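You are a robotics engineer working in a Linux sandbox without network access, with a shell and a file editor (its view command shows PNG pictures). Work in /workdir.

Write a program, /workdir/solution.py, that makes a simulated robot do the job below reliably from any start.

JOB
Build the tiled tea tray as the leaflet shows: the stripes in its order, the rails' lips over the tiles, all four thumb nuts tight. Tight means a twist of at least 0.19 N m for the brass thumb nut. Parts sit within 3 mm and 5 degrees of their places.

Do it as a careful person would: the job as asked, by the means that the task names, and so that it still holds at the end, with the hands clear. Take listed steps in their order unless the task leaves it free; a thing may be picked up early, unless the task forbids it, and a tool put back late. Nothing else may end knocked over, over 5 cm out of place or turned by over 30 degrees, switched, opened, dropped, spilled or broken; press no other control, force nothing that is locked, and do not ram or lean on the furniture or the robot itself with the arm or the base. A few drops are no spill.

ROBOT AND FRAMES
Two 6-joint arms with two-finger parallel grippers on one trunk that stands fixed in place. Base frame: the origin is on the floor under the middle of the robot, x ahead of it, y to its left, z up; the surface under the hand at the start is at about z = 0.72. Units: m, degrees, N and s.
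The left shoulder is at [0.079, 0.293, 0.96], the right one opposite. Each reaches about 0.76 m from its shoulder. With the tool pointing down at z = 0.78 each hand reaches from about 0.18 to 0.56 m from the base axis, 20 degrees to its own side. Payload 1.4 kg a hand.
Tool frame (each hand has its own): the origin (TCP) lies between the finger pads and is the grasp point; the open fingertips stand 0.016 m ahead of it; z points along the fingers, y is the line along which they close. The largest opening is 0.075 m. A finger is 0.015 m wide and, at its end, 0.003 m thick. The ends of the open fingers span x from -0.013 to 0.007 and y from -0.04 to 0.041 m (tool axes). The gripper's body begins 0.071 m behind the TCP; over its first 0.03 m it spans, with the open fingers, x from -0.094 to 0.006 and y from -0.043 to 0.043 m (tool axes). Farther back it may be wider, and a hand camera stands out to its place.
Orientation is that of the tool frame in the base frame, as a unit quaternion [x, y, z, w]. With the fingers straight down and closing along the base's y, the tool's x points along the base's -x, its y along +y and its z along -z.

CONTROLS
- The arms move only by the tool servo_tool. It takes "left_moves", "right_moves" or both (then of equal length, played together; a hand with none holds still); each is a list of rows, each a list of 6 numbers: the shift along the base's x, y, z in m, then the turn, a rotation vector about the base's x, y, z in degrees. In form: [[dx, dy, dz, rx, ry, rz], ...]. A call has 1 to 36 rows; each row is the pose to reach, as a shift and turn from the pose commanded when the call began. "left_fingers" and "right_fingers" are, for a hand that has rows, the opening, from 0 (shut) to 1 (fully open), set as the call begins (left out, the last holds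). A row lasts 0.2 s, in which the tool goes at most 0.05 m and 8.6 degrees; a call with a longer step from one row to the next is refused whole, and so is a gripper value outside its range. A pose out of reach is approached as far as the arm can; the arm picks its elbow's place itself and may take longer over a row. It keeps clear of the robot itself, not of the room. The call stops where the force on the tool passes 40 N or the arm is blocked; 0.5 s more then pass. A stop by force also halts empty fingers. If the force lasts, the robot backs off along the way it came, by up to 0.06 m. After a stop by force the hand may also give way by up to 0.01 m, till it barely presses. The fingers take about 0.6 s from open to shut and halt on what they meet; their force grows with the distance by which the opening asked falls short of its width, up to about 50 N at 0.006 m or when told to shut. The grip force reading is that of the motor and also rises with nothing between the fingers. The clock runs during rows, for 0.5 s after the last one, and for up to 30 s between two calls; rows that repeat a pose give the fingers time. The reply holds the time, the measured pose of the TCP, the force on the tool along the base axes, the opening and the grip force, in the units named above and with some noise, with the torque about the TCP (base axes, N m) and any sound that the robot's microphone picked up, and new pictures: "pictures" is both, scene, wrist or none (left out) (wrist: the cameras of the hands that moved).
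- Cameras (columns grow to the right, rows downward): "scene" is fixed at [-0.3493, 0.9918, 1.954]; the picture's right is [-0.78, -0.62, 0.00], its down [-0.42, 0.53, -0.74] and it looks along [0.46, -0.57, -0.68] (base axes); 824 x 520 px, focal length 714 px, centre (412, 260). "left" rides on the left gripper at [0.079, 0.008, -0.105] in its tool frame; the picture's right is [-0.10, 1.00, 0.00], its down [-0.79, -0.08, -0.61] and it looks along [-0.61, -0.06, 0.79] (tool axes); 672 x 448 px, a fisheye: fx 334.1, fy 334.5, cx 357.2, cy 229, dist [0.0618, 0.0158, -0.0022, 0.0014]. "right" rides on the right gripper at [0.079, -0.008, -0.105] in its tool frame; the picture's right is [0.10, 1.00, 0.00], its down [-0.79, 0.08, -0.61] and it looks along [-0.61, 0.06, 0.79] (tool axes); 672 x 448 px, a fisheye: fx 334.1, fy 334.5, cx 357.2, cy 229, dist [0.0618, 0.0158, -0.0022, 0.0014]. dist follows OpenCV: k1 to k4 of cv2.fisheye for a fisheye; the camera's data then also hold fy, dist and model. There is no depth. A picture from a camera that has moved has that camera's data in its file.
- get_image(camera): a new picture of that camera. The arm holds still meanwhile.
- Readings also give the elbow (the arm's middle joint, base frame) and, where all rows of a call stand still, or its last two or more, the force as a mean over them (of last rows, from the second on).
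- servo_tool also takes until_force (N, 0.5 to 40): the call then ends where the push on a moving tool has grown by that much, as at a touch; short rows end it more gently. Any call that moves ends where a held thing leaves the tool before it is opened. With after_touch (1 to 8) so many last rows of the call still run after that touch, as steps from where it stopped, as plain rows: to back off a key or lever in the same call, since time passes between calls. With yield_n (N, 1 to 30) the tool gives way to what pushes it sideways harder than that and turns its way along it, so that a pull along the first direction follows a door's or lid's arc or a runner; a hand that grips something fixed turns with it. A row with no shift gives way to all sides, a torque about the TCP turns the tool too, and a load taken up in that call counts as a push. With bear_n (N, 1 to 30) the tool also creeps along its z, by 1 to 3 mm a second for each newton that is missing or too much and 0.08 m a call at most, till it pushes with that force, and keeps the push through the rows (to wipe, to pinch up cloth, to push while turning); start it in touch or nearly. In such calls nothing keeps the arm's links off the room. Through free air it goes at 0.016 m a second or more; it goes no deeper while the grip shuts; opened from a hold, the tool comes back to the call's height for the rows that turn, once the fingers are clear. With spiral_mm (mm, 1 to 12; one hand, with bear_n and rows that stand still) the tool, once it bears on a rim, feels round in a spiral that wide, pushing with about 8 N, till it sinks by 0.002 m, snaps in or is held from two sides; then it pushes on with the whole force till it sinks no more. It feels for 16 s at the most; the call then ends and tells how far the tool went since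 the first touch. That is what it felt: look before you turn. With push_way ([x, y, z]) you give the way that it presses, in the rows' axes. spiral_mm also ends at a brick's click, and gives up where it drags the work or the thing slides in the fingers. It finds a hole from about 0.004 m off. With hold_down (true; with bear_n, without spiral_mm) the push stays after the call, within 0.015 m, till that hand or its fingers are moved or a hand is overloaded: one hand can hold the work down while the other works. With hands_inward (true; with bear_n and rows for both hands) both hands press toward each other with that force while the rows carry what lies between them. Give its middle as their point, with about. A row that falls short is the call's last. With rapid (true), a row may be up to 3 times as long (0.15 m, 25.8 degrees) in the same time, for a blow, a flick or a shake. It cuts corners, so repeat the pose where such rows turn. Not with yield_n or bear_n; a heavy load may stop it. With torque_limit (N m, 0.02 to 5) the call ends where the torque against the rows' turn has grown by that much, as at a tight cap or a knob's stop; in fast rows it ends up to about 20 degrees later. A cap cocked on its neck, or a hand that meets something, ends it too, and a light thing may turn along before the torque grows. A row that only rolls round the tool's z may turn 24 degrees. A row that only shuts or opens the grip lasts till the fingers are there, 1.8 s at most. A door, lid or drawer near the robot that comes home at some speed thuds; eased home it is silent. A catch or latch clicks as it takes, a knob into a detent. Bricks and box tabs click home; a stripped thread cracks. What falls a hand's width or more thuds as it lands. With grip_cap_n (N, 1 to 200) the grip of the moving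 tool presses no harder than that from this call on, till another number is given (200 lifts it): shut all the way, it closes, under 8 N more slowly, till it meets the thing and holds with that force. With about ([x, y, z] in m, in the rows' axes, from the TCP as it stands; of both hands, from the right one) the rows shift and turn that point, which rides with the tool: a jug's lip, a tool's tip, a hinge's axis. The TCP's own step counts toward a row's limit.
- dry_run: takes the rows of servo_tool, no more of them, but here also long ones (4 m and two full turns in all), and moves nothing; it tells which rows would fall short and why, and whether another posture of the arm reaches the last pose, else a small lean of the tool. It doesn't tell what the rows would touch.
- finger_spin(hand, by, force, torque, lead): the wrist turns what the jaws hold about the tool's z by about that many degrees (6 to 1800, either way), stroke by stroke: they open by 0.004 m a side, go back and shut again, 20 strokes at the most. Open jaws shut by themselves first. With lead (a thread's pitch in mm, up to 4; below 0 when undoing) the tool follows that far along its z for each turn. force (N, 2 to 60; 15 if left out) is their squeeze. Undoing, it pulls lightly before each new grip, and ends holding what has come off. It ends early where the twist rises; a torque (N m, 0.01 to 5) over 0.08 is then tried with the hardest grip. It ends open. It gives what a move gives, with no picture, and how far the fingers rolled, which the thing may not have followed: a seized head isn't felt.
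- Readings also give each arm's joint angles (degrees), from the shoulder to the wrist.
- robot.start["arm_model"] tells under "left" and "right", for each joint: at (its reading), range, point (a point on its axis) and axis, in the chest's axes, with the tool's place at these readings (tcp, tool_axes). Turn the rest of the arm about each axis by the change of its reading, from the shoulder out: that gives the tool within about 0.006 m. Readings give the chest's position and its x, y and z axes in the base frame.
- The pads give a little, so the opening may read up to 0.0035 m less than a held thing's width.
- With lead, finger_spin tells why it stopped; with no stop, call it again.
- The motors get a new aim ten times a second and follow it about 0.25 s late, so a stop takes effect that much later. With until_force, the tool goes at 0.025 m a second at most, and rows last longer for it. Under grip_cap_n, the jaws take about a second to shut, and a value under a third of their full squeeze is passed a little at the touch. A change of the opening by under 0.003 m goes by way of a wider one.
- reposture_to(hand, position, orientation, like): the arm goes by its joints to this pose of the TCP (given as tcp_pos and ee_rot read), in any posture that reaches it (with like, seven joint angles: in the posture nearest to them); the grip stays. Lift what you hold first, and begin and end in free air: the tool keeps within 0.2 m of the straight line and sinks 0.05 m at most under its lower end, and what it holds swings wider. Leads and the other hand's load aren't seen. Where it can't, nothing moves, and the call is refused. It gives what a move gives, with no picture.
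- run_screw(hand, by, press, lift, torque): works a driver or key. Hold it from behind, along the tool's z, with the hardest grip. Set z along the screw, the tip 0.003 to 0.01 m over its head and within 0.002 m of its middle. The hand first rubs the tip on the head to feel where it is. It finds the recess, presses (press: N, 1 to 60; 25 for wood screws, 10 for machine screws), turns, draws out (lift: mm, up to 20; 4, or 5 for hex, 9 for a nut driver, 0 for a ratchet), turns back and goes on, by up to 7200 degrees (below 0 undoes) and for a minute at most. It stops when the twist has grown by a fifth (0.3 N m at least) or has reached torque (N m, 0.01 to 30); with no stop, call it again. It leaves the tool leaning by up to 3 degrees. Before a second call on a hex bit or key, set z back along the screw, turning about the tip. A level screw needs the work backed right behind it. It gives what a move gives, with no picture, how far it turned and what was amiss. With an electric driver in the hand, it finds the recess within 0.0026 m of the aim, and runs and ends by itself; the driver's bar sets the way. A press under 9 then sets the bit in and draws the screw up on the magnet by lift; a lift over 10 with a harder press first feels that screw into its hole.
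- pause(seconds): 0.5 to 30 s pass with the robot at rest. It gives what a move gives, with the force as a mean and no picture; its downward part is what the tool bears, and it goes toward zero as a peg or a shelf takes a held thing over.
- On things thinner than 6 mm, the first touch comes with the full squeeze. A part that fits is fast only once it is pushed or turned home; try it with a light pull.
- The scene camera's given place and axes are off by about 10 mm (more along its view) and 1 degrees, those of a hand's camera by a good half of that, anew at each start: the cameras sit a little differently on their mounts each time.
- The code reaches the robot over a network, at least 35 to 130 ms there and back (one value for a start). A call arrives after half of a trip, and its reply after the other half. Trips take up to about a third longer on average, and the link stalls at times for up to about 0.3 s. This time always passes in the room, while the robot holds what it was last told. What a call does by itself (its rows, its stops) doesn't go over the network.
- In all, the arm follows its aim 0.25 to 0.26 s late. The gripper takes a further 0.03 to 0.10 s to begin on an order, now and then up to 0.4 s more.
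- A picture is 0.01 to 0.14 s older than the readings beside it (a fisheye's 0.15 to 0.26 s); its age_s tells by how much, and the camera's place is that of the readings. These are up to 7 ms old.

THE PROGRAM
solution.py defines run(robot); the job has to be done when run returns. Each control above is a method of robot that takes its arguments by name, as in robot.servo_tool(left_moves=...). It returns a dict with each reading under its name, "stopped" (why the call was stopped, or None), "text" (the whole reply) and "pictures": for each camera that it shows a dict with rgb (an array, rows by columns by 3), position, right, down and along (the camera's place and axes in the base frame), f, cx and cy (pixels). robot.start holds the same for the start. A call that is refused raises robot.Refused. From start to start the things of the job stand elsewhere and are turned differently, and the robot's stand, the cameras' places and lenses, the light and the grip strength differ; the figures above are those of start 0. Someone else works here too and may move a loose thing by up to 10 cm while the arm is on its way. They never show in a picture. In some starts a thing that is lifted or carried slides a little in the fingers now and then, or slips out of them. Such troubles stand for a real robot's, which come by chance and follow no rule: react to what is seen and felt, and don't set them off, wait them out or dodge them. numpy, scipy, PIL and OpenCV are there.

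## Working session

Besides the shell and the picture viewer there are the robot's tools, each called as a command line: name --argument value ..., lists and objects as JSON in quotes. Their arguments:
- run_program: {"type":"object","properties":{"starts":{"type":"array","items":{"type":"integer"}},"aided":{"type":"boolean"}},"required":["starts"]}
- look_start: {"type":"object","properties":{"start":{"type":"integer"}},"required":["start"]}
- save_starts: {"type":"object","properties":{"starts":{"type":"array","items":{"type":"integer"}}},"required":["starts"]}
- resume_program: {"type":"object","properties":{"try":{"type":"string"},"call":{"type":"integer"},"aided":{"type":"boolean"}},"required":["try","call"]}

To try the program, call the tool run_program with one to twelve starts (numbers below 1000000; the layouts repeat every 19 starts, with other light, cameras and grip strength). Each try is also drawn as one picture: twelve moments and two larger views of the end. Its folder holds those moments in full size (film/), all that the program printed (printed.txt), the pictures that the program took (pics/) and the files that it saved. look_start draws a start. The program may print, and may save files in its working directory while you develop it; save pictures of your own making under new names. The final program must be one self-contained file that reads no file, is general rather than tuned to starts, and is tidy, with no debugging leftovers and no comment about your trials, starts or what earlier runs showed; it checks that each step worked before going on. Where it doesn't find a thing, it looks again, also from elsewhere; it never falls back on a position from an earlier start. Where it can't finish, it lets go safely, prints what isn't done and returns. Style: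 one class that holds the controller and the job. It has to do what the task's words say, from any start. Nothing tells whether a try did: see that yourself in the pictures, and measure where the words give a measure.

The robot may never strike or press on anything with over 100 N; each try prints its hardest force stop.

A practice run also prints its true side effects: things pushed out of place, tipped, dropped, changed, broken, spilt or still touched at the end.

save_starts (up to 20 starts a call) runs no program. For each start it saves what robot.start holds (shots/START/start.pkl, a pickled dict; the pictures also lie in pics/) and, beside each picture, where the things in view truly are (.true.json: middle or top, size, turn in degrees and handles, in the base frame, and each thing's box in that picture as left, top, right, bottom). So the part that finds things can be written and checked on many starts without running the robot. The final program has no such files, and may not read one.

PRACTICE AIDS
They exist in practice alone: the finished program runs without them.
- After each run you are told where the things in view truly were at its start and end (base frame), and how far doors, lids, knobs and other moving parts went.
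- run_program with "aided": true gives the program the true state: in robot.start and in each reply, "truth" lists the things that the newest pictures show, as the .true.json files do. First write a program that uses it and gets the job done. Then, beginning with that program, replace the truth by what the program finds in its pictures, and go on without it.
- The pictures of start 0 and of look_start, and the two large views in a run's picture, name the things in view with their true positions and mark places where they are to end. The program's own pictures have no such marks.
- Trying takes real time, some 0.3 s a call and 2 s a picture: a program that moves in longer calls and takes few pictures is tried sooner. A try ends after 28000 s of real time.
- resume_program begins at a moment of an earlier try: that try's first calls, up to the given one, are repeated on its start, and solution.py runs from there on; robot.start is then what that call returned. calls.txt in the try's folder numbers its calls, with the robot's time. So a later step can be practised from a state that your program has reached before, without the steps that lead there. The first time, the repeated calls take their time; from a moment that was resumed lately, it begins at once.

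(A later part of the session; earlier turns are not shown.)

```bash
cd /workdir && ls -la src w && wc -c src/*
```

```text
src:
total 140
drwxr-xr-x 2 agent agent  4096 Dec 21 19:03 .
drwxr-xr-x 9 agent agent  4096 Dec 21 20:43 ..
-rw-r--r-- 1 agent agent  2561 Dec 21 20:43 a_geometry.py
-rw-r--r-- 1 agent agent  5674 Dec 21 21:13 b_kit.py
-rw-r--r-- 1 agent agent 19615 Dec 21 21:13 c_vision.py
-rw-r--r-- 1 agent agent  5368 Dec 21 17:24 d_arm.py
-rw-r--r-- 1 agent agent 20222 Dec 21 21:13 e_search.py
-rw-r--r-- 1 agent agent  7050 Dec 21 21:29 e_touch.py
-rw-r--r-- 1 agent agent 14735 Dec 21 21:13 f_controller.py
-rw-r--r-- 1 agent agent 16495 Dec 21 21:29 g_handling.py
-rw-r--r-- 1 agent agent 19031 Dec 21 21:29 h_job.py
-rw-r--r-- 1 agent agent  4194 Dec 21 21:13 z_dev.py

w:
total 417996
drwxr-xr-x 2 agent agent      4096 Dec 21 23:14 .
drwxr-xr-x 9 agent agent      4096 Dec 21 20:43 ..
-rw-r--r-- 1 agent agent 102339907 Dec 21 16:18 V.pkl
-rw-r--r-- 1 agent agent  95095145 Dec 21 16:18 V2.pkl
-rw-r--r-- 1 agent agent  95352686 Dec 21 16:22 V3.pkl
-rw-r--r-- 1 agent agent   2315274 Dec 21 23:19 a.png
-rw-r--r-- 1 agent agent   2299848 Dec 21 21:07 b.png
-rw-r--r-- 1 agent agent       961 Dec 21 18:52 b1.py
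-rw-r--r-- 1 agent agent      1379 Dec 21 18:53 b2.py
-rw-r--r-- 1 agent agent      1617 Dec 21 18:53 b3.py
-rw-r--r-- 1 agent agent      4790 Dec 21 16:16 ba.py
-rw-r--r-- 1 agent agent      1529 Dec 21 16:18 ba2.py
-rw-r--r-- 1 agent agent      1572 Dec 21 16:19 ba3.py
-rw-r--r-- 1 agent agent      2144 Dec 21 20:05 c1.py
-rw-r--r-- 1 agent agent      2302 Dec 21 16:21 cal.py
-rw-r--r-- 1 agent agent      1686 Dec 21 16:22 cal2.py
-rw-r--r-- 1 agent agent    114558 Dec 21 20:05 cam_009_start51.pkl
-rw-r--r-- 1 agent agent      1071 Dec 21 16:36 col.py
-rw-r--r-- 1 agent agent       456 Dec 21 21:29 ed.py
-rw-r--r-- 1 agent agent      1365 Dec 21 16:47 fing.pkl
-rw-r--r-- 1 agent agent      4111 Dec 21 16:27 fing.py
-rw-r--r-- 1 agent agent      3683 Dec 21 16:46 fing2.py
-rw-r--r-- 1 agent agent      1503 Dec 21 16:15 fit0.py
-rw-r--r-- 1 agent agent      1078 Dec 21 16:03 geo.py
-rw-r--r-- 1 agent agent       189 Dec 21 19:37 j1.py
-rw-r--r-- 1 agent agent      1293 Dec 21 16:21 kin.py
-rw-r--r-- 1 agent agent       177 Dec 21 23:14 l.sh
-rw-r--r-- 1 agent agent      1245 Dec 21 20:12 l1.py
-rw-r--r-- 1 agent agent       803 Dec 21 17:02 lay.py
-rw-r--r-- 1 agent agent     25319 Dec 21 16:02 layouts.txt
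-rw-r--r-- 1 agent agent      2759 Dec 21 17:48 lib.py
-rw-r--r-- 1 agent agent   3736984 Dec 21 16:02 m0.png
-rw-r--r-- 1 agent agent   3765922 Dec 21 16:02 m1.png
-rw-r--r-- 1 agent agent   4568612 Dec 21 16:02 m2.png
-rw-r--r-- 1 agent agent       197 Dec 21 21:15 m_all.sh
-rw-r--r-- 1 agent agent      3953 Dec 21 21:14 mock.py
-rw-r--r-- 1 agent agent       426 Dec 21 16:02 mont.py
-rw-r--r-- 1 agent agent       999 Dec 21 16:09 ov.py
-rw-r--r-- 1 agent agent       268 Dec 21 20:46 p1.py
-rw-r--r-- 1 agent agent      1274 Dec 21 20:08 r1.py
-rw-r--r-- 1 agent agent       786 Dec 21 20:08 r2.py
-rw-r--r-- 1 agent agent       740 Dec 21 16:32 reach.py
-rw-r--r-- 1 agent agent     85627 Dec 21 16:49 reg.pkl
-rw-r--r-- 1 agent agent       438 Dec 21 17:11 s1.py
-rw-r--r-- 1 agent agent       674 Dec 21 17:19 s10.py
-rw-r--r-- 1 agent agent      1235 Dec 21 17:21 s11.py
-rw-r--r-- 1 agent agent      1721 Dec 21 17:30 s12.py
-rw-r--r-- 1 agent agent      1744 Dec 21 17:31 s13.py
-rw-r--r-- 1 agent agent       736 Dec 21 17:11 s2.py
-rw-r--r-- 1 agent agent      1318 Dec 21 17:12 s3.py
-rw-r--r-- 1 agent agent       733 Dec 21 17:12 s4.py
-rw-r--r-- 1 agent agent      1856 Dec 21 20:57 s5.py
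-rw-r--r-- 1 agent agent       545 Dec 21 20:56 s6.py
-rw-r--r-- 1 agent agent      1575 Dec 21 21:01 s7.py
-rw-r--r-- 1 agent agent       830 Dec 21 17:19 s8.py
-rw-r--r-- 1 agent agent      1382 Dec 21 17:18 s9.py
-rw-r--r-- 1 agent agent       219 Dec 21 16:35 show.py
-rw-r--r-- 1 agent agent 116088080 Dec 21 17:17 sv.pkl
-rw-r--r-- 1 agent agent       627 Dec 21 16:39 t1.py
-rw-r--r-- 1 agent agent      1405 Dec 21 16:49 t2.py
-rw-r--r-- 1 agent agent      1674 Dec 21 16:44 t3.py
-rw-r--r-- 1 agent agent      1812 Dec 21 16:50 t4.py
-rw-r--r-- 1 agent agent       731 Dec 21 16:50 t5.py
-rw-r--r-- 1 agent agent       507 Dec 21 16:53 t6.py
-rw-r--r-- 1 agent agent       524 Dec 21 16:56 t7.py
-rw-r--r-- 1 agent agent      1032 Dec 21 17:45 u1.py
-rw-r--r-- 1 agent agent      1211 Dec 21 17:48 u2.py
-rw-r--r-- 1 agent agent       882 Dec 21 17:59 u3.py
-rw-r--r-- 1 agent agent       858 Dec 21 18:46 u4.py
-rw-r--r-- 1 agent agent      1498 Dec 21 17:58 v.py
-rw-r--r-- 1 agent agent    116900 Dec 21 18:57 world0.pkl
-rw-r--r-- 1 agent agent    121058 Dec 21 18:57 world1.pkl
-rw-r--r-- 1 agent agent    117945 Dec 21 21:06 world10.pkl
-rw-r--r-- 1 agent agent    121203 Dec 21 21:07 world11.pkl
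-rw-r--r-- 1 agent agent    120968 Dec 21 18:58 world12.pkl
-rw-r--r-- 1 agent agent    121100 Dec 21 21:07 world13.pkl
-rw-r--r-- 1 agent agent    113524 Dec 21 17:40 world15.pkl
-rw-r--r-- 1 agent agent    121221 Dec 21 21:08 world16.pkl
-rw-r--r-- 1 agent agent    120876 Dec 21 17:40 world17.pkl
-rw-r--r-- 1 agent agent    116865 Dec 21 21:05 world2.pkl
-rw-r--r-- 1 agent agent    117861 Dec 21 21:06 world3.pkl
-rw-r--r-- 1 agent agent    121074 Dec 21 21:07 world4.pkl
-rw-r--r-- 1 agent agent    121046 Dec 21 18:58 world5.pkl
-rw-r--r-- 1 agent agent    121916 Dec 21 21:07 world7.pkl
-rw-r--r-- 1 agent agent    121097 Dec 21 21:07 world8.pkl
-rw-r--r-- 1 agent agent    121125 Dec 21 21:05 world9.pkl
-rw-r--r-- 1 agent agent       472 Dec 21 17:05 x1.py
-rw-r--r-- 1 agent agent       654 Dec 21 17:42 x2.py
-rw-r--r-- 1 agent agent       119 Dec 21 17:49 x3.py
-rw-r--r-- 1 agent agent       586 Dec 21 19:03 x4.py
-rw-r--r-- 1 agent agent      2579 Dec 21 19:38 x5.py
-rw-r--r-- 1 agent agent      1096 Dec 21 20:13 x6.py
-rw-r--r-- 1 agent agent       979 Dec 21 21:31 x7.py
  2561 src/a_geometry.py
  5674 src/b_kit.py
 19615 src/c_vision.py
  5368 src/d_arm.py
 20222 src/e_search.py
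  7050 src/e_touch.py
 14735 src/f_controller.py
 16495 src/g_handling.py
 19031 src/h_job.py
  4194 src/z_dev.py
114945 total
```

```bash
cd /workdir && cat src/a_geometry.py src/b_kit.py src/c_vision.py
```

```text
"""Builds the tiled tea tray: twelve tiles, two rails, two handle bars and four thumb nuts.

Parts are found and measured by fitting their outlines to the hand cameras' pictures.  The
arms' readings are corrected by a model that is fitted to pictures of the board at the start,
and again locally at every look.  Lengths are in m, angles in rad.
"""
import itertools
from types import SimpleNamespace as Record

import cv2
import numpy as np

MM, DEG = 0.001, np.pi / 180
TABLE = 0.72
SIDES = ('left', 'right')
UP = np.array([0.0, 0.0, 1.0])


# ---------------------------------------------------------------- poses (4 x 4 matrices)

def rigid(shift=(0, 0, 0), turn=(0, 0, 0)):
    pose = np.eye(4)
    pose[:3, :3] = cv2.Rodrigues(np.array(turn, float))[0]
    pose[:3, 3] = shift
    return pose


def flat_pose(x, y, z, yaw):
    return rigid((x, y, z), (0, 0, yaw))


def inverse(pose):
    out = np.eye(4)
    out[:3, :3] = pose[:3, :3].T
    out[:3, 3] = -pose[:3, :3].T @ pose[:3, 3]
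    return out


def apply(pose, points):
    return np.asarray(points) @ pose[:3, :3].T + pose[:3, 3]


def nudged(pose, step, pivot=None):
    """The pose shifted by step[:3] and turned by step[3:] about the pivot (its own origin)."""
    pivot = pose[:3, 3] if pivot is None else pivot
    motion = rigid(turn=step[3:])
    motion[:3, 3] = pivot + step[:3] - motion[:3, :3] @ pivot
    return motion @ pose


def difference(goal, pose, pivot=None):
    """The step with which nudged() takes the pose to the goal."""
    pivot, motion = pose[:3, 3] if pivot is None else pivot, goal @ inverse(pose)
    return np.r_[apply(motion, pivot) - pivot, cv2.Rodrigues(motion[:3, :3])[0].ravel()]


def raised(pose, height):
    return rigid(height * UP) @ pose


def yaw_of(pose):
    return np.arctan2(pose[1, 0], pose[0, 0])


def wrap(angle, period=2 * np.pi):
    return (angle + period / 2) % period - period / 2


def norm(vectors):
    return np.linalg.norm(vectors, axis=-1)


def unit(vectors):
    return vectors / np.maximum(norm(vectors), 1e-12)[..., None]


def without(things, *unwanted):
    return [thing for thing in things if not any(thing is other for other in unwanted)]


def frame(axes, origin):
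    """A pose from three roughly orthogonal axes."""
    u, _, vt = np.linalg.svd(np.array(axes, float).T)
    pose = rigid(origin)
    pose[:3, :3] = u @ vt
    return pose


def quaternion_pose(position, quaternion):
    vector, w = np.array(quaternion[:3], float), quaternion[3]
    return rigid(position, unit(vector) * 2 * np.arctan2(norm(vector), w))


# ---------------------------------------------------------------- the kit
# A part's frame has its origin in the middle of its underside, x along its length and z up.
# Colours are log brightness, pink against green and blue against yellow, relative to the table's wood.

COLOURS = {'walnut': (-0.75, 0.17, -0.02), 'mat': (-0.62, -0.24, 0.11), 'brass': (-0.5, -0.43, -0.9),
           'white': (0.33, 0.04, 0.20), 'beige': (0.08, 0.01, -0.05), 'grey': (-0.02, 0.05, 0.26),
           'black': (-1.05, 0.06, 0.20)}
WIDTHS = {'white': 0.030, 'beige': 0.030, 'grey': 0.016, 'black': 0.016}
STRIPES = ('white', 'grey', 'white', 'black', 'beige', 'black',
           'white', 'grey', 'beige', 'grey', 'white', 'black')  # the leaflet's, left to right
KIT = [('tile', colour) for colour in STRIPES] + [('rail', None)] * 2 + [('bar', None)] * 2 + [('nut', None)] * 4
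TILE_LENGTH, TILE_HEIGHT = 0.140, 0.010
POCKET, FLOOR, FRAME_TOP = 0.282, 0.010, 0.013
STUD_U, STUD_V, STUD_TOP, STUD_RADIUS = 0.153, 0.0825, 0.052, 0.0025
STUDS = [(u * STUD_U, v * STUD_V) for u in (-1, 1) for v in (-1, 1)]
RAIL_HEIGHT, BAR_HEIGHT = 0.014, 0.012
NUT_RADIUS, NUT_HEIGHT, NUT_RIM = 0.0128, 0.012, 0.009
MAT_HEIGHT = 0.008
HOLES = {'rail': (-STUD_U, STUD_U), 'bar': (-STUD_V, STUD_V), 'nut': (0.0,)}
CATCH = {'rail': 0.0018, 'bar': 0.0023, 'nut': 0.0013}  # how far off a hole still finds a stud's pointed tip


def polygon(corners, z, drop, colour, group=0):
    """Samples along a face's outline, given anticlockwise, with a wall of that drop below it.

    A row is: point (3), outward normal (3), drop, colour (3), group.  Sides along x are in
    the given group, sides along y in the next."""
    corners, rows = np.array(corners, float), []
    for a, b, wall in zip(corners, np.roll(corners, -1, 0), np.broadcast_to(drop, len(corners))):
        length, way = norm(b - a), unit(b - a)
        if length > 0.008:
            for s in np.linspace(0.0025, length - 0.0025, int(max(5, length / 0.008))):
                rows.append([*(a + s * way), z, way[1], -way[0], 0, wall, *COLOURS[colour],
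                             group + (abs(way[1]) > 0.7)])
    return np.array(rows)


def rectangle(half_x, half_y, y=0.0):
    return [(-half_x, y - half_y), (half_x, y - half_y), (half_x, y + half_y), (-half_x, y + half_y)]


def circle(x, y, z, radius, drop, colour, group, count=10):
    """Samples on a rim, as polygon() gives them; a negative radius makes it a hole."""
    return np.array([[x + radius * np.cos(a), y + radius * np.sin(a), z, np.cos(a), np.sin(a), 0,
                      drop, *COLOURS[colour], group] for a in np.arange(count) * 2 * np.pi / count])


def box(half_x, half_y, low, high, x=0.0, y=0.0):
    return [(x - half_x, y - half_y, low), (x + half_x, y + half_y, high)]


def make_part(kind, colour=None, pose=None):
    """A part of the kit, with its outline (for seeing) and its boxes (for hiding and touching).
    Its play is by how many mm its pose may be off."""
    if kind == 'tile':
        size = (TILE_LENGTH, WIDTHS[colour], TILE_HEIGHT)
        outline = [polygon(rectangle(size[0] / 2, size[1] / 2), size[2], size[2], colour)]
        boxes = [box(size[0] / 2, size[1] / 2, 0, size[2])]
    elif kind == 'rail':
        size, end, lip, side = (0.330, 0.023, RAIL_HEIGHT), 0.165, 0.141, 0.0115
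        corners = [(-end, -side), (end, -side), (end, side), (lip, side), (lip, side + 0.005),
                   (-lip, side + 0.005), (-lip, side), (-end, side)]
        drops = np.where(np.arange(8) == 4, 0.006, RAIL_HEIGHT)
        outline = [polygon(corners, RAIL_HEIGHT, drops, 'walnut')]
        outline += [circle(x, 0, RAIL_HEIGHT, -0.00355, 0, 'walnut', 2) for x in (-STUD_U, STUD_U)]
        boxes = [box(end, side, 0, RAIL_HEIGHT), box(lip, 0.0025, 0.008, RAIL_HEIGHT, y=side + 0.0025)]
    elif kind == 'bar':
        size = (0.188, 0.023, BAR_HEIGHT)
        outline = [polygon(rectangle(0.094, 0.0115), BAR_HEIGHT, BAR_HEIGHT, 'walnut')]
        outline += [circle(x, 0, BAR_HEIGHT, -0.0039, 0, 'walnut', 2) for x in (-STUD_V, STUD_V)]
        boxes = [box(0.094, 0.0115, 0, BAR_HEIGHT), box(0.045, 0.004, 0.033, 0.041)]
        boxes += [box(0.004, 0.004, BAR_HEIGHT, 0.041, x=x) for x in (-0.042, 0.042)]
    elif kind == 'nut':
        size = (2 * NUT_RADIUS, 2 * NUT_RADIUS, NUT_HEIGHT)
        outline = [circle(0, 0, NUT_HEIGHT, NUT_RADIUS, NUT_RIM, 'brass', 0, 24),
                   circle(0, 0, NUT_HEIGHT, -0.0029, 0, 'brass', 1, 8)]
        boxes = [box(x * NUT_RADIUS, y * NUT_RADIUS, 0, NUT_HEIGHT) for x, y in ((0.9, 0.42), (0.42, 0.9), (0.7, 0.7))]
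    else:
        size = (0.330, 0.188, FRAME_TOP)
        outline = [polygon(rectangle(0.165, 0.094), FRAME_TOP, FRAME_TOP, 'walnut'),
                   polygon(rectangle(0.035, 0.009, y=-0.056), FLOOR + 0.0002, 0, 'white', 2)]
        boxes = [box(0.165, 0.094, 0, FLOOR)]
        boxes += [box(0.165, 0.0115, 0, FRAME_TOP, y=y) for y in (-STUD_V, STUD_V)]
        boxes += [box(0.012, 0.094, 0, FRAME_TOP, x=x) for x in (-STUD_U, STUD_U)]
        boxes += [box(STUD_RADIUS, STUD_RADIUS, FLOOR, STUD_TOP, x, y) for x, y in STUDS]
    return Record(kind=kind, colour=colour, size=np.array(size), outline=np.vstack(outline),
                  boxes=np.array(boxes), pose=pose, place=None, merit=0.0,
                  play=0.0 if kind == 'board' else 1.5)


def stripe_place(index):
    """A tile's pose on the board; the pocket's slack is shared between the gaps and the two ends."""
    widths = [WIDTHS[colour] for colour in STRIPES]
    u = sum(widths[:index]) + widths[index] / 2 - sum(widths) / 2 + (index - 5.5) * 0.35 * MM
    return flat_pose(u, 0, FLOOR, np.pi / 2)

# ---------------------------------------------------------------- pictures

FINGER_Z = np.array([-68, -50, -40, -30, -20, -10, -5, 0, 4, 8, 12, 16]) * MM
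FINGER_THICKNESS = np.array([31, 23.7, 19.6, 15.45, 11.25, 7.25, 6.5, 5.6, 4.9, 4.2, 3.5, 2.7]) * MM
FINGER_BACK = -np.array([80, 65, 56.5, 47.4, 38.6, 29.7, 25.1, 20.7, 16.9, 12.2, 7.7, 3.2]) * MM
FINGER_FRONT, TIP = 0.006, 0.016
CONTRAST = np.array([[0.3, 0.4, 0.3], [1.6, -1.6, 0.0], [0.0, -1.2, 1.2]], np.float32)


def camera_pose(picture):
    return frame([picture['right'], picture['down'], picture['along']], picture['position'])


def make_view(picture, pose, wood):
    """A picture with its lens, its camera's pose and the colour that the table has in it."""
    image = cv2.GaussianBlur(np.asarray(picture['rgb']), (0, 0), 0.6)
    return Record(image=image, wood=np.asarray(wood, np.float32), pose=pose,
                  focal=np.array([picture['f'], picture.get('fy', picture['f'])]),
                  centre=np.array([picture['cx'], picture['cy']]), dist=picture.get('dist'),
                  clear=np.ones(image.shape[:2], np.uint8))


def to_pixels(view, local):
    """Pixels of points given in the camera's frame."""
    if view.dist is None:
        return local[..., :2] / np.maximum(local[..., 2:], 1e-3) * view.focal + view.centre
    radius = np.maximum(np.hypot(local[..., 0], local[..., 1]), 1e-9)
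    angle, k = np.minimum(np.arctan2(radius, local[..., 2]), 1.6), view.dist
    square = angle * angle
    bent = angle * (1 + square * (k[0] + square * (k[1] + square * (k[2] + square * k[3]))))
    return local[..., :2] * (bent / radius)[..., None] * view.focal + view.centre


def project(view, points):
    return to_pixels(view, (points - view.pose[:3, 3]) @ view.pose[:3, :3])


def sample(image, pixels, nearest=False):
    """The image's values at any array of pixels; zero outside of it."""
    grid = pixels.astype(np.float32).reshape(len(pixels), -1, 2)
    values = cv2.remap(image, grid, None, cv2.INTER_NEAREST if nearest else cv2.INTER_LINEAR)
    return values.reshape(pixels.shape[:-1] + image.shape[2:])


def balanced(view, rgb):
    """Colours scaled so that the table's wood is 1 in each channel."""
    return (rgb.astype(np.float32) + 4) / view.wood


def log_colour(rgb):
    logs = np.log(np.maximum(rgb, 0.01))
    return logs @ np.array([[0, 1, 0], [1, -1.7, 0.7], [0, -1, 1]], np.float32).T


def likeness(colour, wanted, spread=(0.7, 0.07, 0.2)):
    """From 0 to 1: how like the wanted log colour these are, in light or in shadow."""
    scaled = (colour - np.asarray(wanted, np.float32)) / np.asarray(spread, np.float32)
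    return np.exp(-0.5 * (scaled * scaled).sum(-1))


def mask_hand(view, tool, gap):
    """Marks the pixels that the hand's own fingers and body cover."""
    front = np.full_like(FINGER_Z, FINGER_FRONT)
    hulls = [[(x, y, z) for x in (-0.09, FINGER_FRONT) for y in np.linspace(-0.05, 0.05, 9)
              for z in (-0.066, -0.11)]]
    for side in (-1, 1):
        hulls.append(np.vstack([np.c_[x, side * (gap / 2 + y), FINGER_Z] for x, y in
                                ((front, 0 * front), (FINGER_BACK, 0 * front), (front, FINGER_THICKNESS))]))
    covered = np.zeros_like(view.clear)
    for hull in hulls:
        pixels = np.round(project(view, apply(tool, hull))).astype(np.int32)
        cv2.fillConvexPoly(covered, cv2.convexHull(pixels), 1)
    covered[[0, -1]] = covered[:, [0, -1]] = 1
    view.clear = 1 - cv2.dilate(covered, np.ones((7, 7), np.uint8))


def mask_part(view, part):
    """Marks the pixels that a part covers."""
    covered = np.zeros_like(view.clear)
    for low, high in part.boxes:
        cuts = np.linspace(low[0], high[0], 2 + int((high[0] - low[0]) / 0.03))
        for ends in zip(cuts, cuts[1:]):
            corners = apply(part.pose, list(itertools.product(ends, (low[1], high[1]), (low[2], high[2]))))
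            cv2.fillConvexPoly(covered, cv2.convexHull(np.round(project(view, corners)).astype(np.int32)), 1)
    view.clear = view.clear * (1 - cv2.dilate(covered, np.ones((7, 7), np.uint8)))


def hidden(points, eye, parts):
    """Which of the points lie behind a part's box, as seen from the eye."""
    frames = np.array([inverse(part.pose) for part in parts for _ in part.boxes])
    boxes = np.concatenate([part.boxes for part in parts])
    start = points @ frames[:, :3, :3].transpose(0, 2, 1) + frames[:, None, :3, 3]
    ray = (frames[:, :3, :3] @ eye + frames[:, :3, 3])[:, None] - start + 1e-9
    low, high = (boxes[:, :1] + 3e-4 - start) / ray, (boxes[:, 1:] - 3e-4 - start) / ray
    enter, leave = np.minimum(low, high).max(-1), np.maximum(low, high).min(-1)
    return ((leave > np.maximum(enter, 0)) & (enter < 1)).any(0)


def visible_outline(view, part, others):
    """The samples of a part's edges that the view shows, in the base frame."""
    rows, eye = part.outline, apply(inverse(part.pose), view.pose[:3, 3])
    top, out, drop = rows[:, :3], rows[:, 3:6], rows[:, 6:7]
    along = np.cross(UP, out)
    across = eye - top - ((eye - top) * along).sum(1)[:, None] * along
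    wall = np.maximum(view.focal[0] * drop[:, 0] * (unit(across) * out).sum(1) / norm(eye - top), 0)
    thin, wide = wall < 3, wall >= 3
    points = [top - 0.4 * drop * UP * (thin & (wall > 0))[:, None], (top - drop * UP)[wide]]
    tangents, inward = [along, along[wide]], [-out, np.tile(UP, (wide.sum(), 1))]
    noise = [np.where(thin, 0.4 + 0.3 * wall, 0.5), np.full(wide.sum(), 0.9)]
    colours, groups = [rows[:, 7:10], rows[wide, 7:10]], [rows[:, 10], np.full(wide.sum(), -1)]
    if part.kind == 'board':
        for stud in STUDS:
            sight = np.r_[eye[:2] - stud, 0]
            if norm(sight) > 0.3 * (eye[2] - STUD_TOP):
                side = np.repeat([[1], [-1]], 7, 0) * unit(np.cross(UP, sight))
                heights = np.tile(np.linspace(FRAME_TOP + 0.004, STUD_TOP - 0.004, 7), 2)
                points.append(np.r_[stud, 0] + heights[:, None] * UP + STUD_RADIUS * side)
                tangents.append(np.tile(UP, (14, 1)))
                inward.append(-side)
                noise.append(np.full(14, 0.5))
                colours.append(np.tile(COLOURS['brass'], (14, 1)))
                groups.append(np.full(14, 4))
    points, turn = apply(part.pose, np.vstack(points)), part.pose[:3, :3].T
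    keep = sample(view.clear, project(view, points), True) > 0
    if keep.any():
        close = [other for other in others if norm(other.pose[:3, 3] - part.pose[:3, 3])
                 < (other.size[0] + part.size[0]) / 2 + 4 * other.boxes[..., 2].max()]
        keep[keep] = ~hidden(points[keep], view.pose[:3, 3], [part, *close])
    return Record(points=points[keep], tangents=np.vstack(tangents)[keep] @ turn,
                  inward=np.vstack(inward)[keep] @ turn, noise=np.concatenate(noise)[keep],
                  colours=np.vstack(colours)[keep], groups=np.concatenate(groups)[keep])


def find_edges(view, edge, reach):
    """Looks across each sample, by so many pixels, and notes the strongest steps of colour."""
    offsets = np.vstack([np.zeros(3), np.eye(3) * 1e-4])[:, None]
    pixels, *shifted = project(view, edge.points + offsets)
    slopes = np.stack([(other - pixels) / 1e-4 for other in shifted], -1)
    along = unit(np.einsum('nij,nj->ni', slopes, edge.tangents))
    across = np.c_[-along[:, 1], along[:, 0]]
    slope = np.einsum('ni,nij->nj', across, slopes)
    outward = -np.sign((slope * edge.inward).sum(1))[:, None]
    across, edge.slope = across * outward, slope * outward
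    steps = np.arange(-reach - 2.5, reach + 2.6, 0.5)
    line = pixels[:, None] + steps[:, None] * across[:, None]
    profile = sum(balanced(view, sample(view.image, line + k * along[:, None])) for k in (-1.5, 0, 1.5)) / 3
    jump = norm((profile[:, 4:] - profile[:, :-4]) @ CONTRAST.T)
    before, here, after = jump[:, 2:-4], jump[:, 3:-3], jump[:, 4:-2]
    contrast = here / (profile[:, :-10].mean(-1) / 2 + profile[:, 10:].mean(-1) / 2 + 0.15)
    spread = np.where(edge.colours[:, None, 2:] < -0.5, (1.0, 0.3, 0.45), (1.0, 0.09, 0.3))
    own = likeness(log_colour(profile[:, :-10]), edge.colours[:, None], spread)
    strength = (here >= before) * (here > after) * contrast ** 2 / (contrast ** 2 + 0.012)
    strength *= (0.35 + 0.65 * own) * sample(view.clear, line[:, 5:-5], True)
    place = steps[5:-5] + 0.25 * (after - before) / np.maximum(2 * here - before - after, 1e-9)
    best = np.argsort(-strength, 1)[:, :2 + int(reach) // 3]
    edge.peaks, edge.strength = np.take_along_axis(place, best, 1), np.take_along_axis(strength, best, 1)
    return edge


def measure(view, part, others, reach):
    """The part's edges in the view; None if it is out of sight or too far off to tell much."""
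    if norm(view.pose[:3, 3] - part.pose[:3, 3]) > 0.42 + 0.6 * part.size[0]:
        return None
    edge = visible_outline(view, part, others)
    return find_edges(view, edge, reach) if len(edge.points) else None


def response(edge, pivot):
    """How far, in pixels, each sample moves across its edge for a step of nudged()."""
    return np.c_[edge.slope, np.cross(edge.points - pivot, edge.slope)]


def agreement(edge, width, shift=0.0):
    """For each sample: the weight of the best step near it, and where that step lies."""
    weight = edge.strength * np.exp(-0.5 * ((edge.peaks - shift) / width) ** 2)
    best = weight.argmax(1)[:, None]
    return np.take_along_axis(weight, best, 1)[:, 0], np.take_along_axis(edge.peaks, best, 1)[:, 0]


def best_guess(score, size, count=300, rounds=5):
    """Maximises score(guesses, round) over a vector with a standard normal prior, by sampling."""
    random = np.random.default_rng(0)
    guesses = random.normal(size=(3 * count, size)) * random.uniform(0.2, 1.3, (3 * count, 1))
    for index in range(rounds):
        best = guesses[np.argsort(-score(guesses, index))[:12]]
        jitter = random.normal(size=(count, size)) * (random.random((count, size)) < 0.7)
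        guesses = np.vstack([best, best[random.integers(12, size=count)] + jitter * 0.5 * 0.55 ** index])
    return best[0]


def search_step(edges, pivot, freedom, reach):
    """The step, within the freedom (columns of standard deviations), that best meets the edges."""
    moves = np.vstack([response(edge, pivot) for edge in edges]) @ freedom
    grid = np.arange(-reach - 2, reach + 2.1, 0.5)
    rows = np.arange(len(moves)) * len(grid)

    def score(guesses, index):
        width = max(1.0, 0.2 * reach * 0.7 ** index)
        table = np.vstack([(edge.strength[:, :, None] * np.exp(
            -0.5 * ((edge.peaks[:, :, None] - grid) / width) ** 2)).max(1) for edge in edges])
        cells = np.clip((guesses @ moves.T - grid[0]) * 2 + 0.5, 0, len(grid) - 1).astype(int)
        return table.ravel()[cells + rows].sum(1) - 0.4 * (guesses ** 2).sum(1)

    return freedom @ best_guess(score, freedom.shape[1])


def movable(thing, freedom, pivot=None, expected=None):
    """A view or part that a fit may move, by its freedom, from the pose that is expected of it."""
    pivot = thing.pose[:3, 3].copy() if pivot is None else pivot
    return thing, freedom, pivot, thing.pose if expected is None else expected


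def polish(views, parts, free, others=(), widths=(1.6, 1.1, 0.9)):
    """Moves the movable views and parts till the outlines lie on the edges.
    Returns the information matrix of the fit."""
    starts = np.cumsum([0] + [freedom.shape[1] for _, freedom, _, _ in free])
    total = np.concatenate([np.linalg.pinv(freedom) @ difference(thing.pose, origin, pivot)
                            for thing, freedom, pivot, origin in free])
    for width in widths:
        information, pull = np.eye(len(total)), -total
        for view in views:
            for part in parts:
                edge = measure(view, part, [p for p in (*parts, *others) if p is not part], 3)
                if edge is None:
                    continue
                weight, offset = agreement(edge, width)
                weight = weight / (edge.noise ** 2 * 2)
                rows = np.zeros((len(weight), len(total)))
                for (thing, freedom, pivot, _), start in zip(free, starts):
                    if thing is view or thing is part:
                        sign = -1 if thing is view else 1
                        rows[:, start:start + freedom.shape[1]] = sign * response(edge, pivot) @ freedom
                information += rows.T @ (rows * weight[:, None])
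                pull += rows.T @ (weight * offset)
        total = total + np.linalg.solve(information, pull)
        for (thing, freedom, pivot, origin), start in zip(free, starts):
            thing.pose = nudged(origin, freedom @ total[start:start + freedom.shape[1]], pivot)
    return information


def freedom_of(*deviations, axes=np.eye(3)):
    """Columns for the shifts (mm) and turns (degrees) that are not zero, along the given axes."""
    scaled = np.kron(np.eye(2), axes[:3, :3]) * np.array(deviations) * np.repeat([MM, DEG], 3)
    return scaled[:, np.array(deviations) > 0]


def support(views, part, others=(), width=1.3):
    """How well each group of a part's edges is seen where it is expected: {group: (share, count)}."""
    edges = [edge for edge in (measure(view, part, others, 3) for view in views) if edge]
    if not edges:
        return {}
    weight = np.concatenate([agreement(edge, width * edge.noise[:, None] / 0.45)[0] for edge in edges])
    groups = np.concatenate([edge.groups for edge in edges])
    return {int(g): (weight[groups == g].mean(), int((groups == g).sum())) for g in np.unique(groups) if g >= 0}


def register(view, anchors, others, freedom, pivot, reach):
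    """Moves the view, within its freedom, till the anchors' outlines lie on its edges.
    Returns how well they then do, from 0 to 1, or None if too little of them is in sight."""
    def edges(reach):
        return list(filter(None, (measure(view, thing, without(others, thing), reach) for thing in anchors)))

    found, camera = edges(reach), movable(view, freedom, pivot)
    if sum(len(edge.points) for edge in found) < 20:
        return None
    view.pose = nudged(view.pose, -search_step(found, pivot, freedom, reach), pivot)
    polish([view], anchors, [camera], without(others, *anchors), (2.0, 1.2))
    weights = np.concatenate([[0.0]] + [agreement(edge, 1.3)[0][edge.groups >= 0] for edge in edges(3)])
    return weights.mean()


def wood_colour(picture):
    """The table's colour in a picture: the commonest bright, warm colour."""
    rgb = np.asarray(picture['rgb'], np.float32)[::3, ::3].reshape(-1, 3) + 4
    colour = log_colour(rgb)
    warm = (np.abs(colour[:, 2] + 0.37) < 0.17) & (np.abs(colour[:, 1] + 0.07) < 0.13)
    warm &= colour[:, 0] > np.percentile(colour[warm, 0], 80) - 0.3
    return np.median(rgb[warm], 0)


def ground_grid(low, high, z, step):
    xs, ys = np.arange(low[0], high[0], step), np.arange(low[1], high[1], step)
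    return np.stack(np.broadcast_arrays(xs[:, None], ys[None, :], z), -1)


def walnut_in(colour):
    return likeness(colour, COLOURS['walnut'], (0.8, 0.07, 0.28))


def lock_on_board(view, board, freedom):
    """Moves a view that may be far off, till the board lies on the walnut patch nearest to it.
    Returns the information matrix of the view's pose and how well the board's edges then show."""
    patches = (walnut_in(log_colour(balanced(view, cv2.GaussianBlur(view.image, (0, 0), 1.2)))) > 0.3).astype(np.uint8) * view.clear
    patches = cv2.connectedComponents(cv2.morphologyEx(patches, cv2.MORPH_OPEN, np.ones((5, 5))))[1]
    inner = apply(board.pose, ground_grid((-0.15, -0.08), (0.151, 0.081), FLOOR, 0.01))
    hits = np.bincount(sample(patches.astype(np.float32), project(view, inner), True).astype(int).ravel())
    if len(hits) < 2:
        return None, 0.0
    patch = (patches == 1 + hits[1:].argmax()).astype(np.uint8)
    patch = cv2.fillConvexPoly(patch, cv2.convexHull(cv2.findNonZero(patch)), 1)
    border = (patch - cv2.erode(patch, np.ones((3, 3)))) * cv2.erode(view.clear, np.ones((13, 13)))
    inward = cv2.distanceTransform(1 - border, cv2.DIST_L2, 5) * (2.0 * patch - 1).astype(np.float32)
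    origin, pivot, total = view.pose, view.pose[:3, 3].copy(), np.zeros(freedom.shape[1])
    for width in (40, 40, 30, 20, 14, 10, 7, 5, 4, 3):
        edge = measure(view, board, [], 1)
        if edge is None:
            return None, 0.0
        offset = sample(inward, project(view, edge.points))
        weight = np.isin(edge.groups, (0, 1)) / (width ** 2 + offset ** 2)
        rows = -response(edge, pivot) @ freedom
        total += np.linalg.solve(np.eye(len(total)) + rows.T @ (rows * weight[:, None]),
                                 rows.T @ (weight * offset) - total)
        view.pose = nudged(origin, freedom @ total, pivot)
    edge, middle = measure(view, board, [], 7), board.pose[:3, 3]
    if edge is None:
        return None, 0.0
    view.pose = nudged(view.pose, -search_step([edge], middle, freedom_of(2, 2, 2, 0.7, 0.7, 0.4), 7), middle)
    freedom = freedom_of(10, 10, 10, 3, 3, 3)
    information = polish([view], [board], [movable(view, freedom)], widths=(2, 1.5, 1.1, 0.9))
    shares = [share for share, _ in support([view], board).values()]
    scale = np.linalg.inv(freedom)
    return scale.T @ information @ scale, np.mean(shares) if len(shares) > 3 else 0.0


def finger_outline(gap):
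    """The edges of the open fingers that their camera sees, in the tool's frame."""
    points, tangents, inward = [], [], []
    for side in (-1, 1):
        z = np.linspace(-0.048, 0.0145, 40)
        thickness, back = np.interp(z, FINGER_Z, FINGER_THICKNESS), np.interp(z, FINGER_Z, FINGER_BACK)
        curves = [(np.c_[np.full(40, FINGER_FRONT), side * (gap / 2 + thickness), z], (0, -side, 0)),
                  (np.c_[back, side * (gap / 2 - 0.0004 + 0.0554 * (TIP - z)), z][6:], (1, 0, 0)),
                  (np.array([(FINGER_FRONT, side * (gap / 2 + y), TIP) for y in np.linspace(0.001, 0.002, 5)]),
                   (0, 0, -1))]
        for curve, way in curves:
            points.append(curve)
            tangents.append(unit(np.gradient(curve, axis=0)))
            inward.append(np.tile(way, (len(curve), 1)))
    points = np.vstack(points)
    return Record(points=points, tangents=np.vstack(tangents), inward=np.vstack(inward),
                  colours=np.tile((-1.7, 0.04, 0.2), (len(points), 1)))


def fit_mount(view, gap):
    """The camera's true pose in the tool's frame.  The view is a mean of pictures with open
    fingers, and its pose the nominal mount."""
    edge, nominal = finger_outline(gap), view.pose
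    shade = cv2.GaussianBlur(np.clip(np.log(balanced(view, view.image)[..., 0]), -1.7, -0.7), (0, 0), 2)
    inside, outside = (edge.points + d * edge.inward for d in (0.0015, -0.0025))
    shifts = np.eye(3) * 0.008

    def score(guesses, _):
        moved = (guesses @ shifts)[:, None]
        step = sample(shade, project(view, outside - moved)) - sample(shade, project(view, inside - moved))
        return step.sum(1) - 0.5 * (guesses ** 2).sum(1)

    freedom = freedom_of(10, 10, 10, 0.5, 0.5, 0.5)
    total = np.r_[best_guess(score, 3, 400, 6) @ shifts / 0.010, 0, 0, 0]
    for width in (4, 3, 2, 1.5, 1, 1):
        view.pose = nudged(nominal, freedom @ total)
        weight, offset = agreement(find_edges(view, edge, 2 * width + 1), width)
        rows = -response(edge, view.pose[:3, 3]) @ freedom
        total += np.linalg.solve(np.eye(6) + rows.T @ (rows * weight[:, None]), rows.T @ (weight * offset) - total)
    return nudged(nominal, freedom @ total), weight.mean()
```

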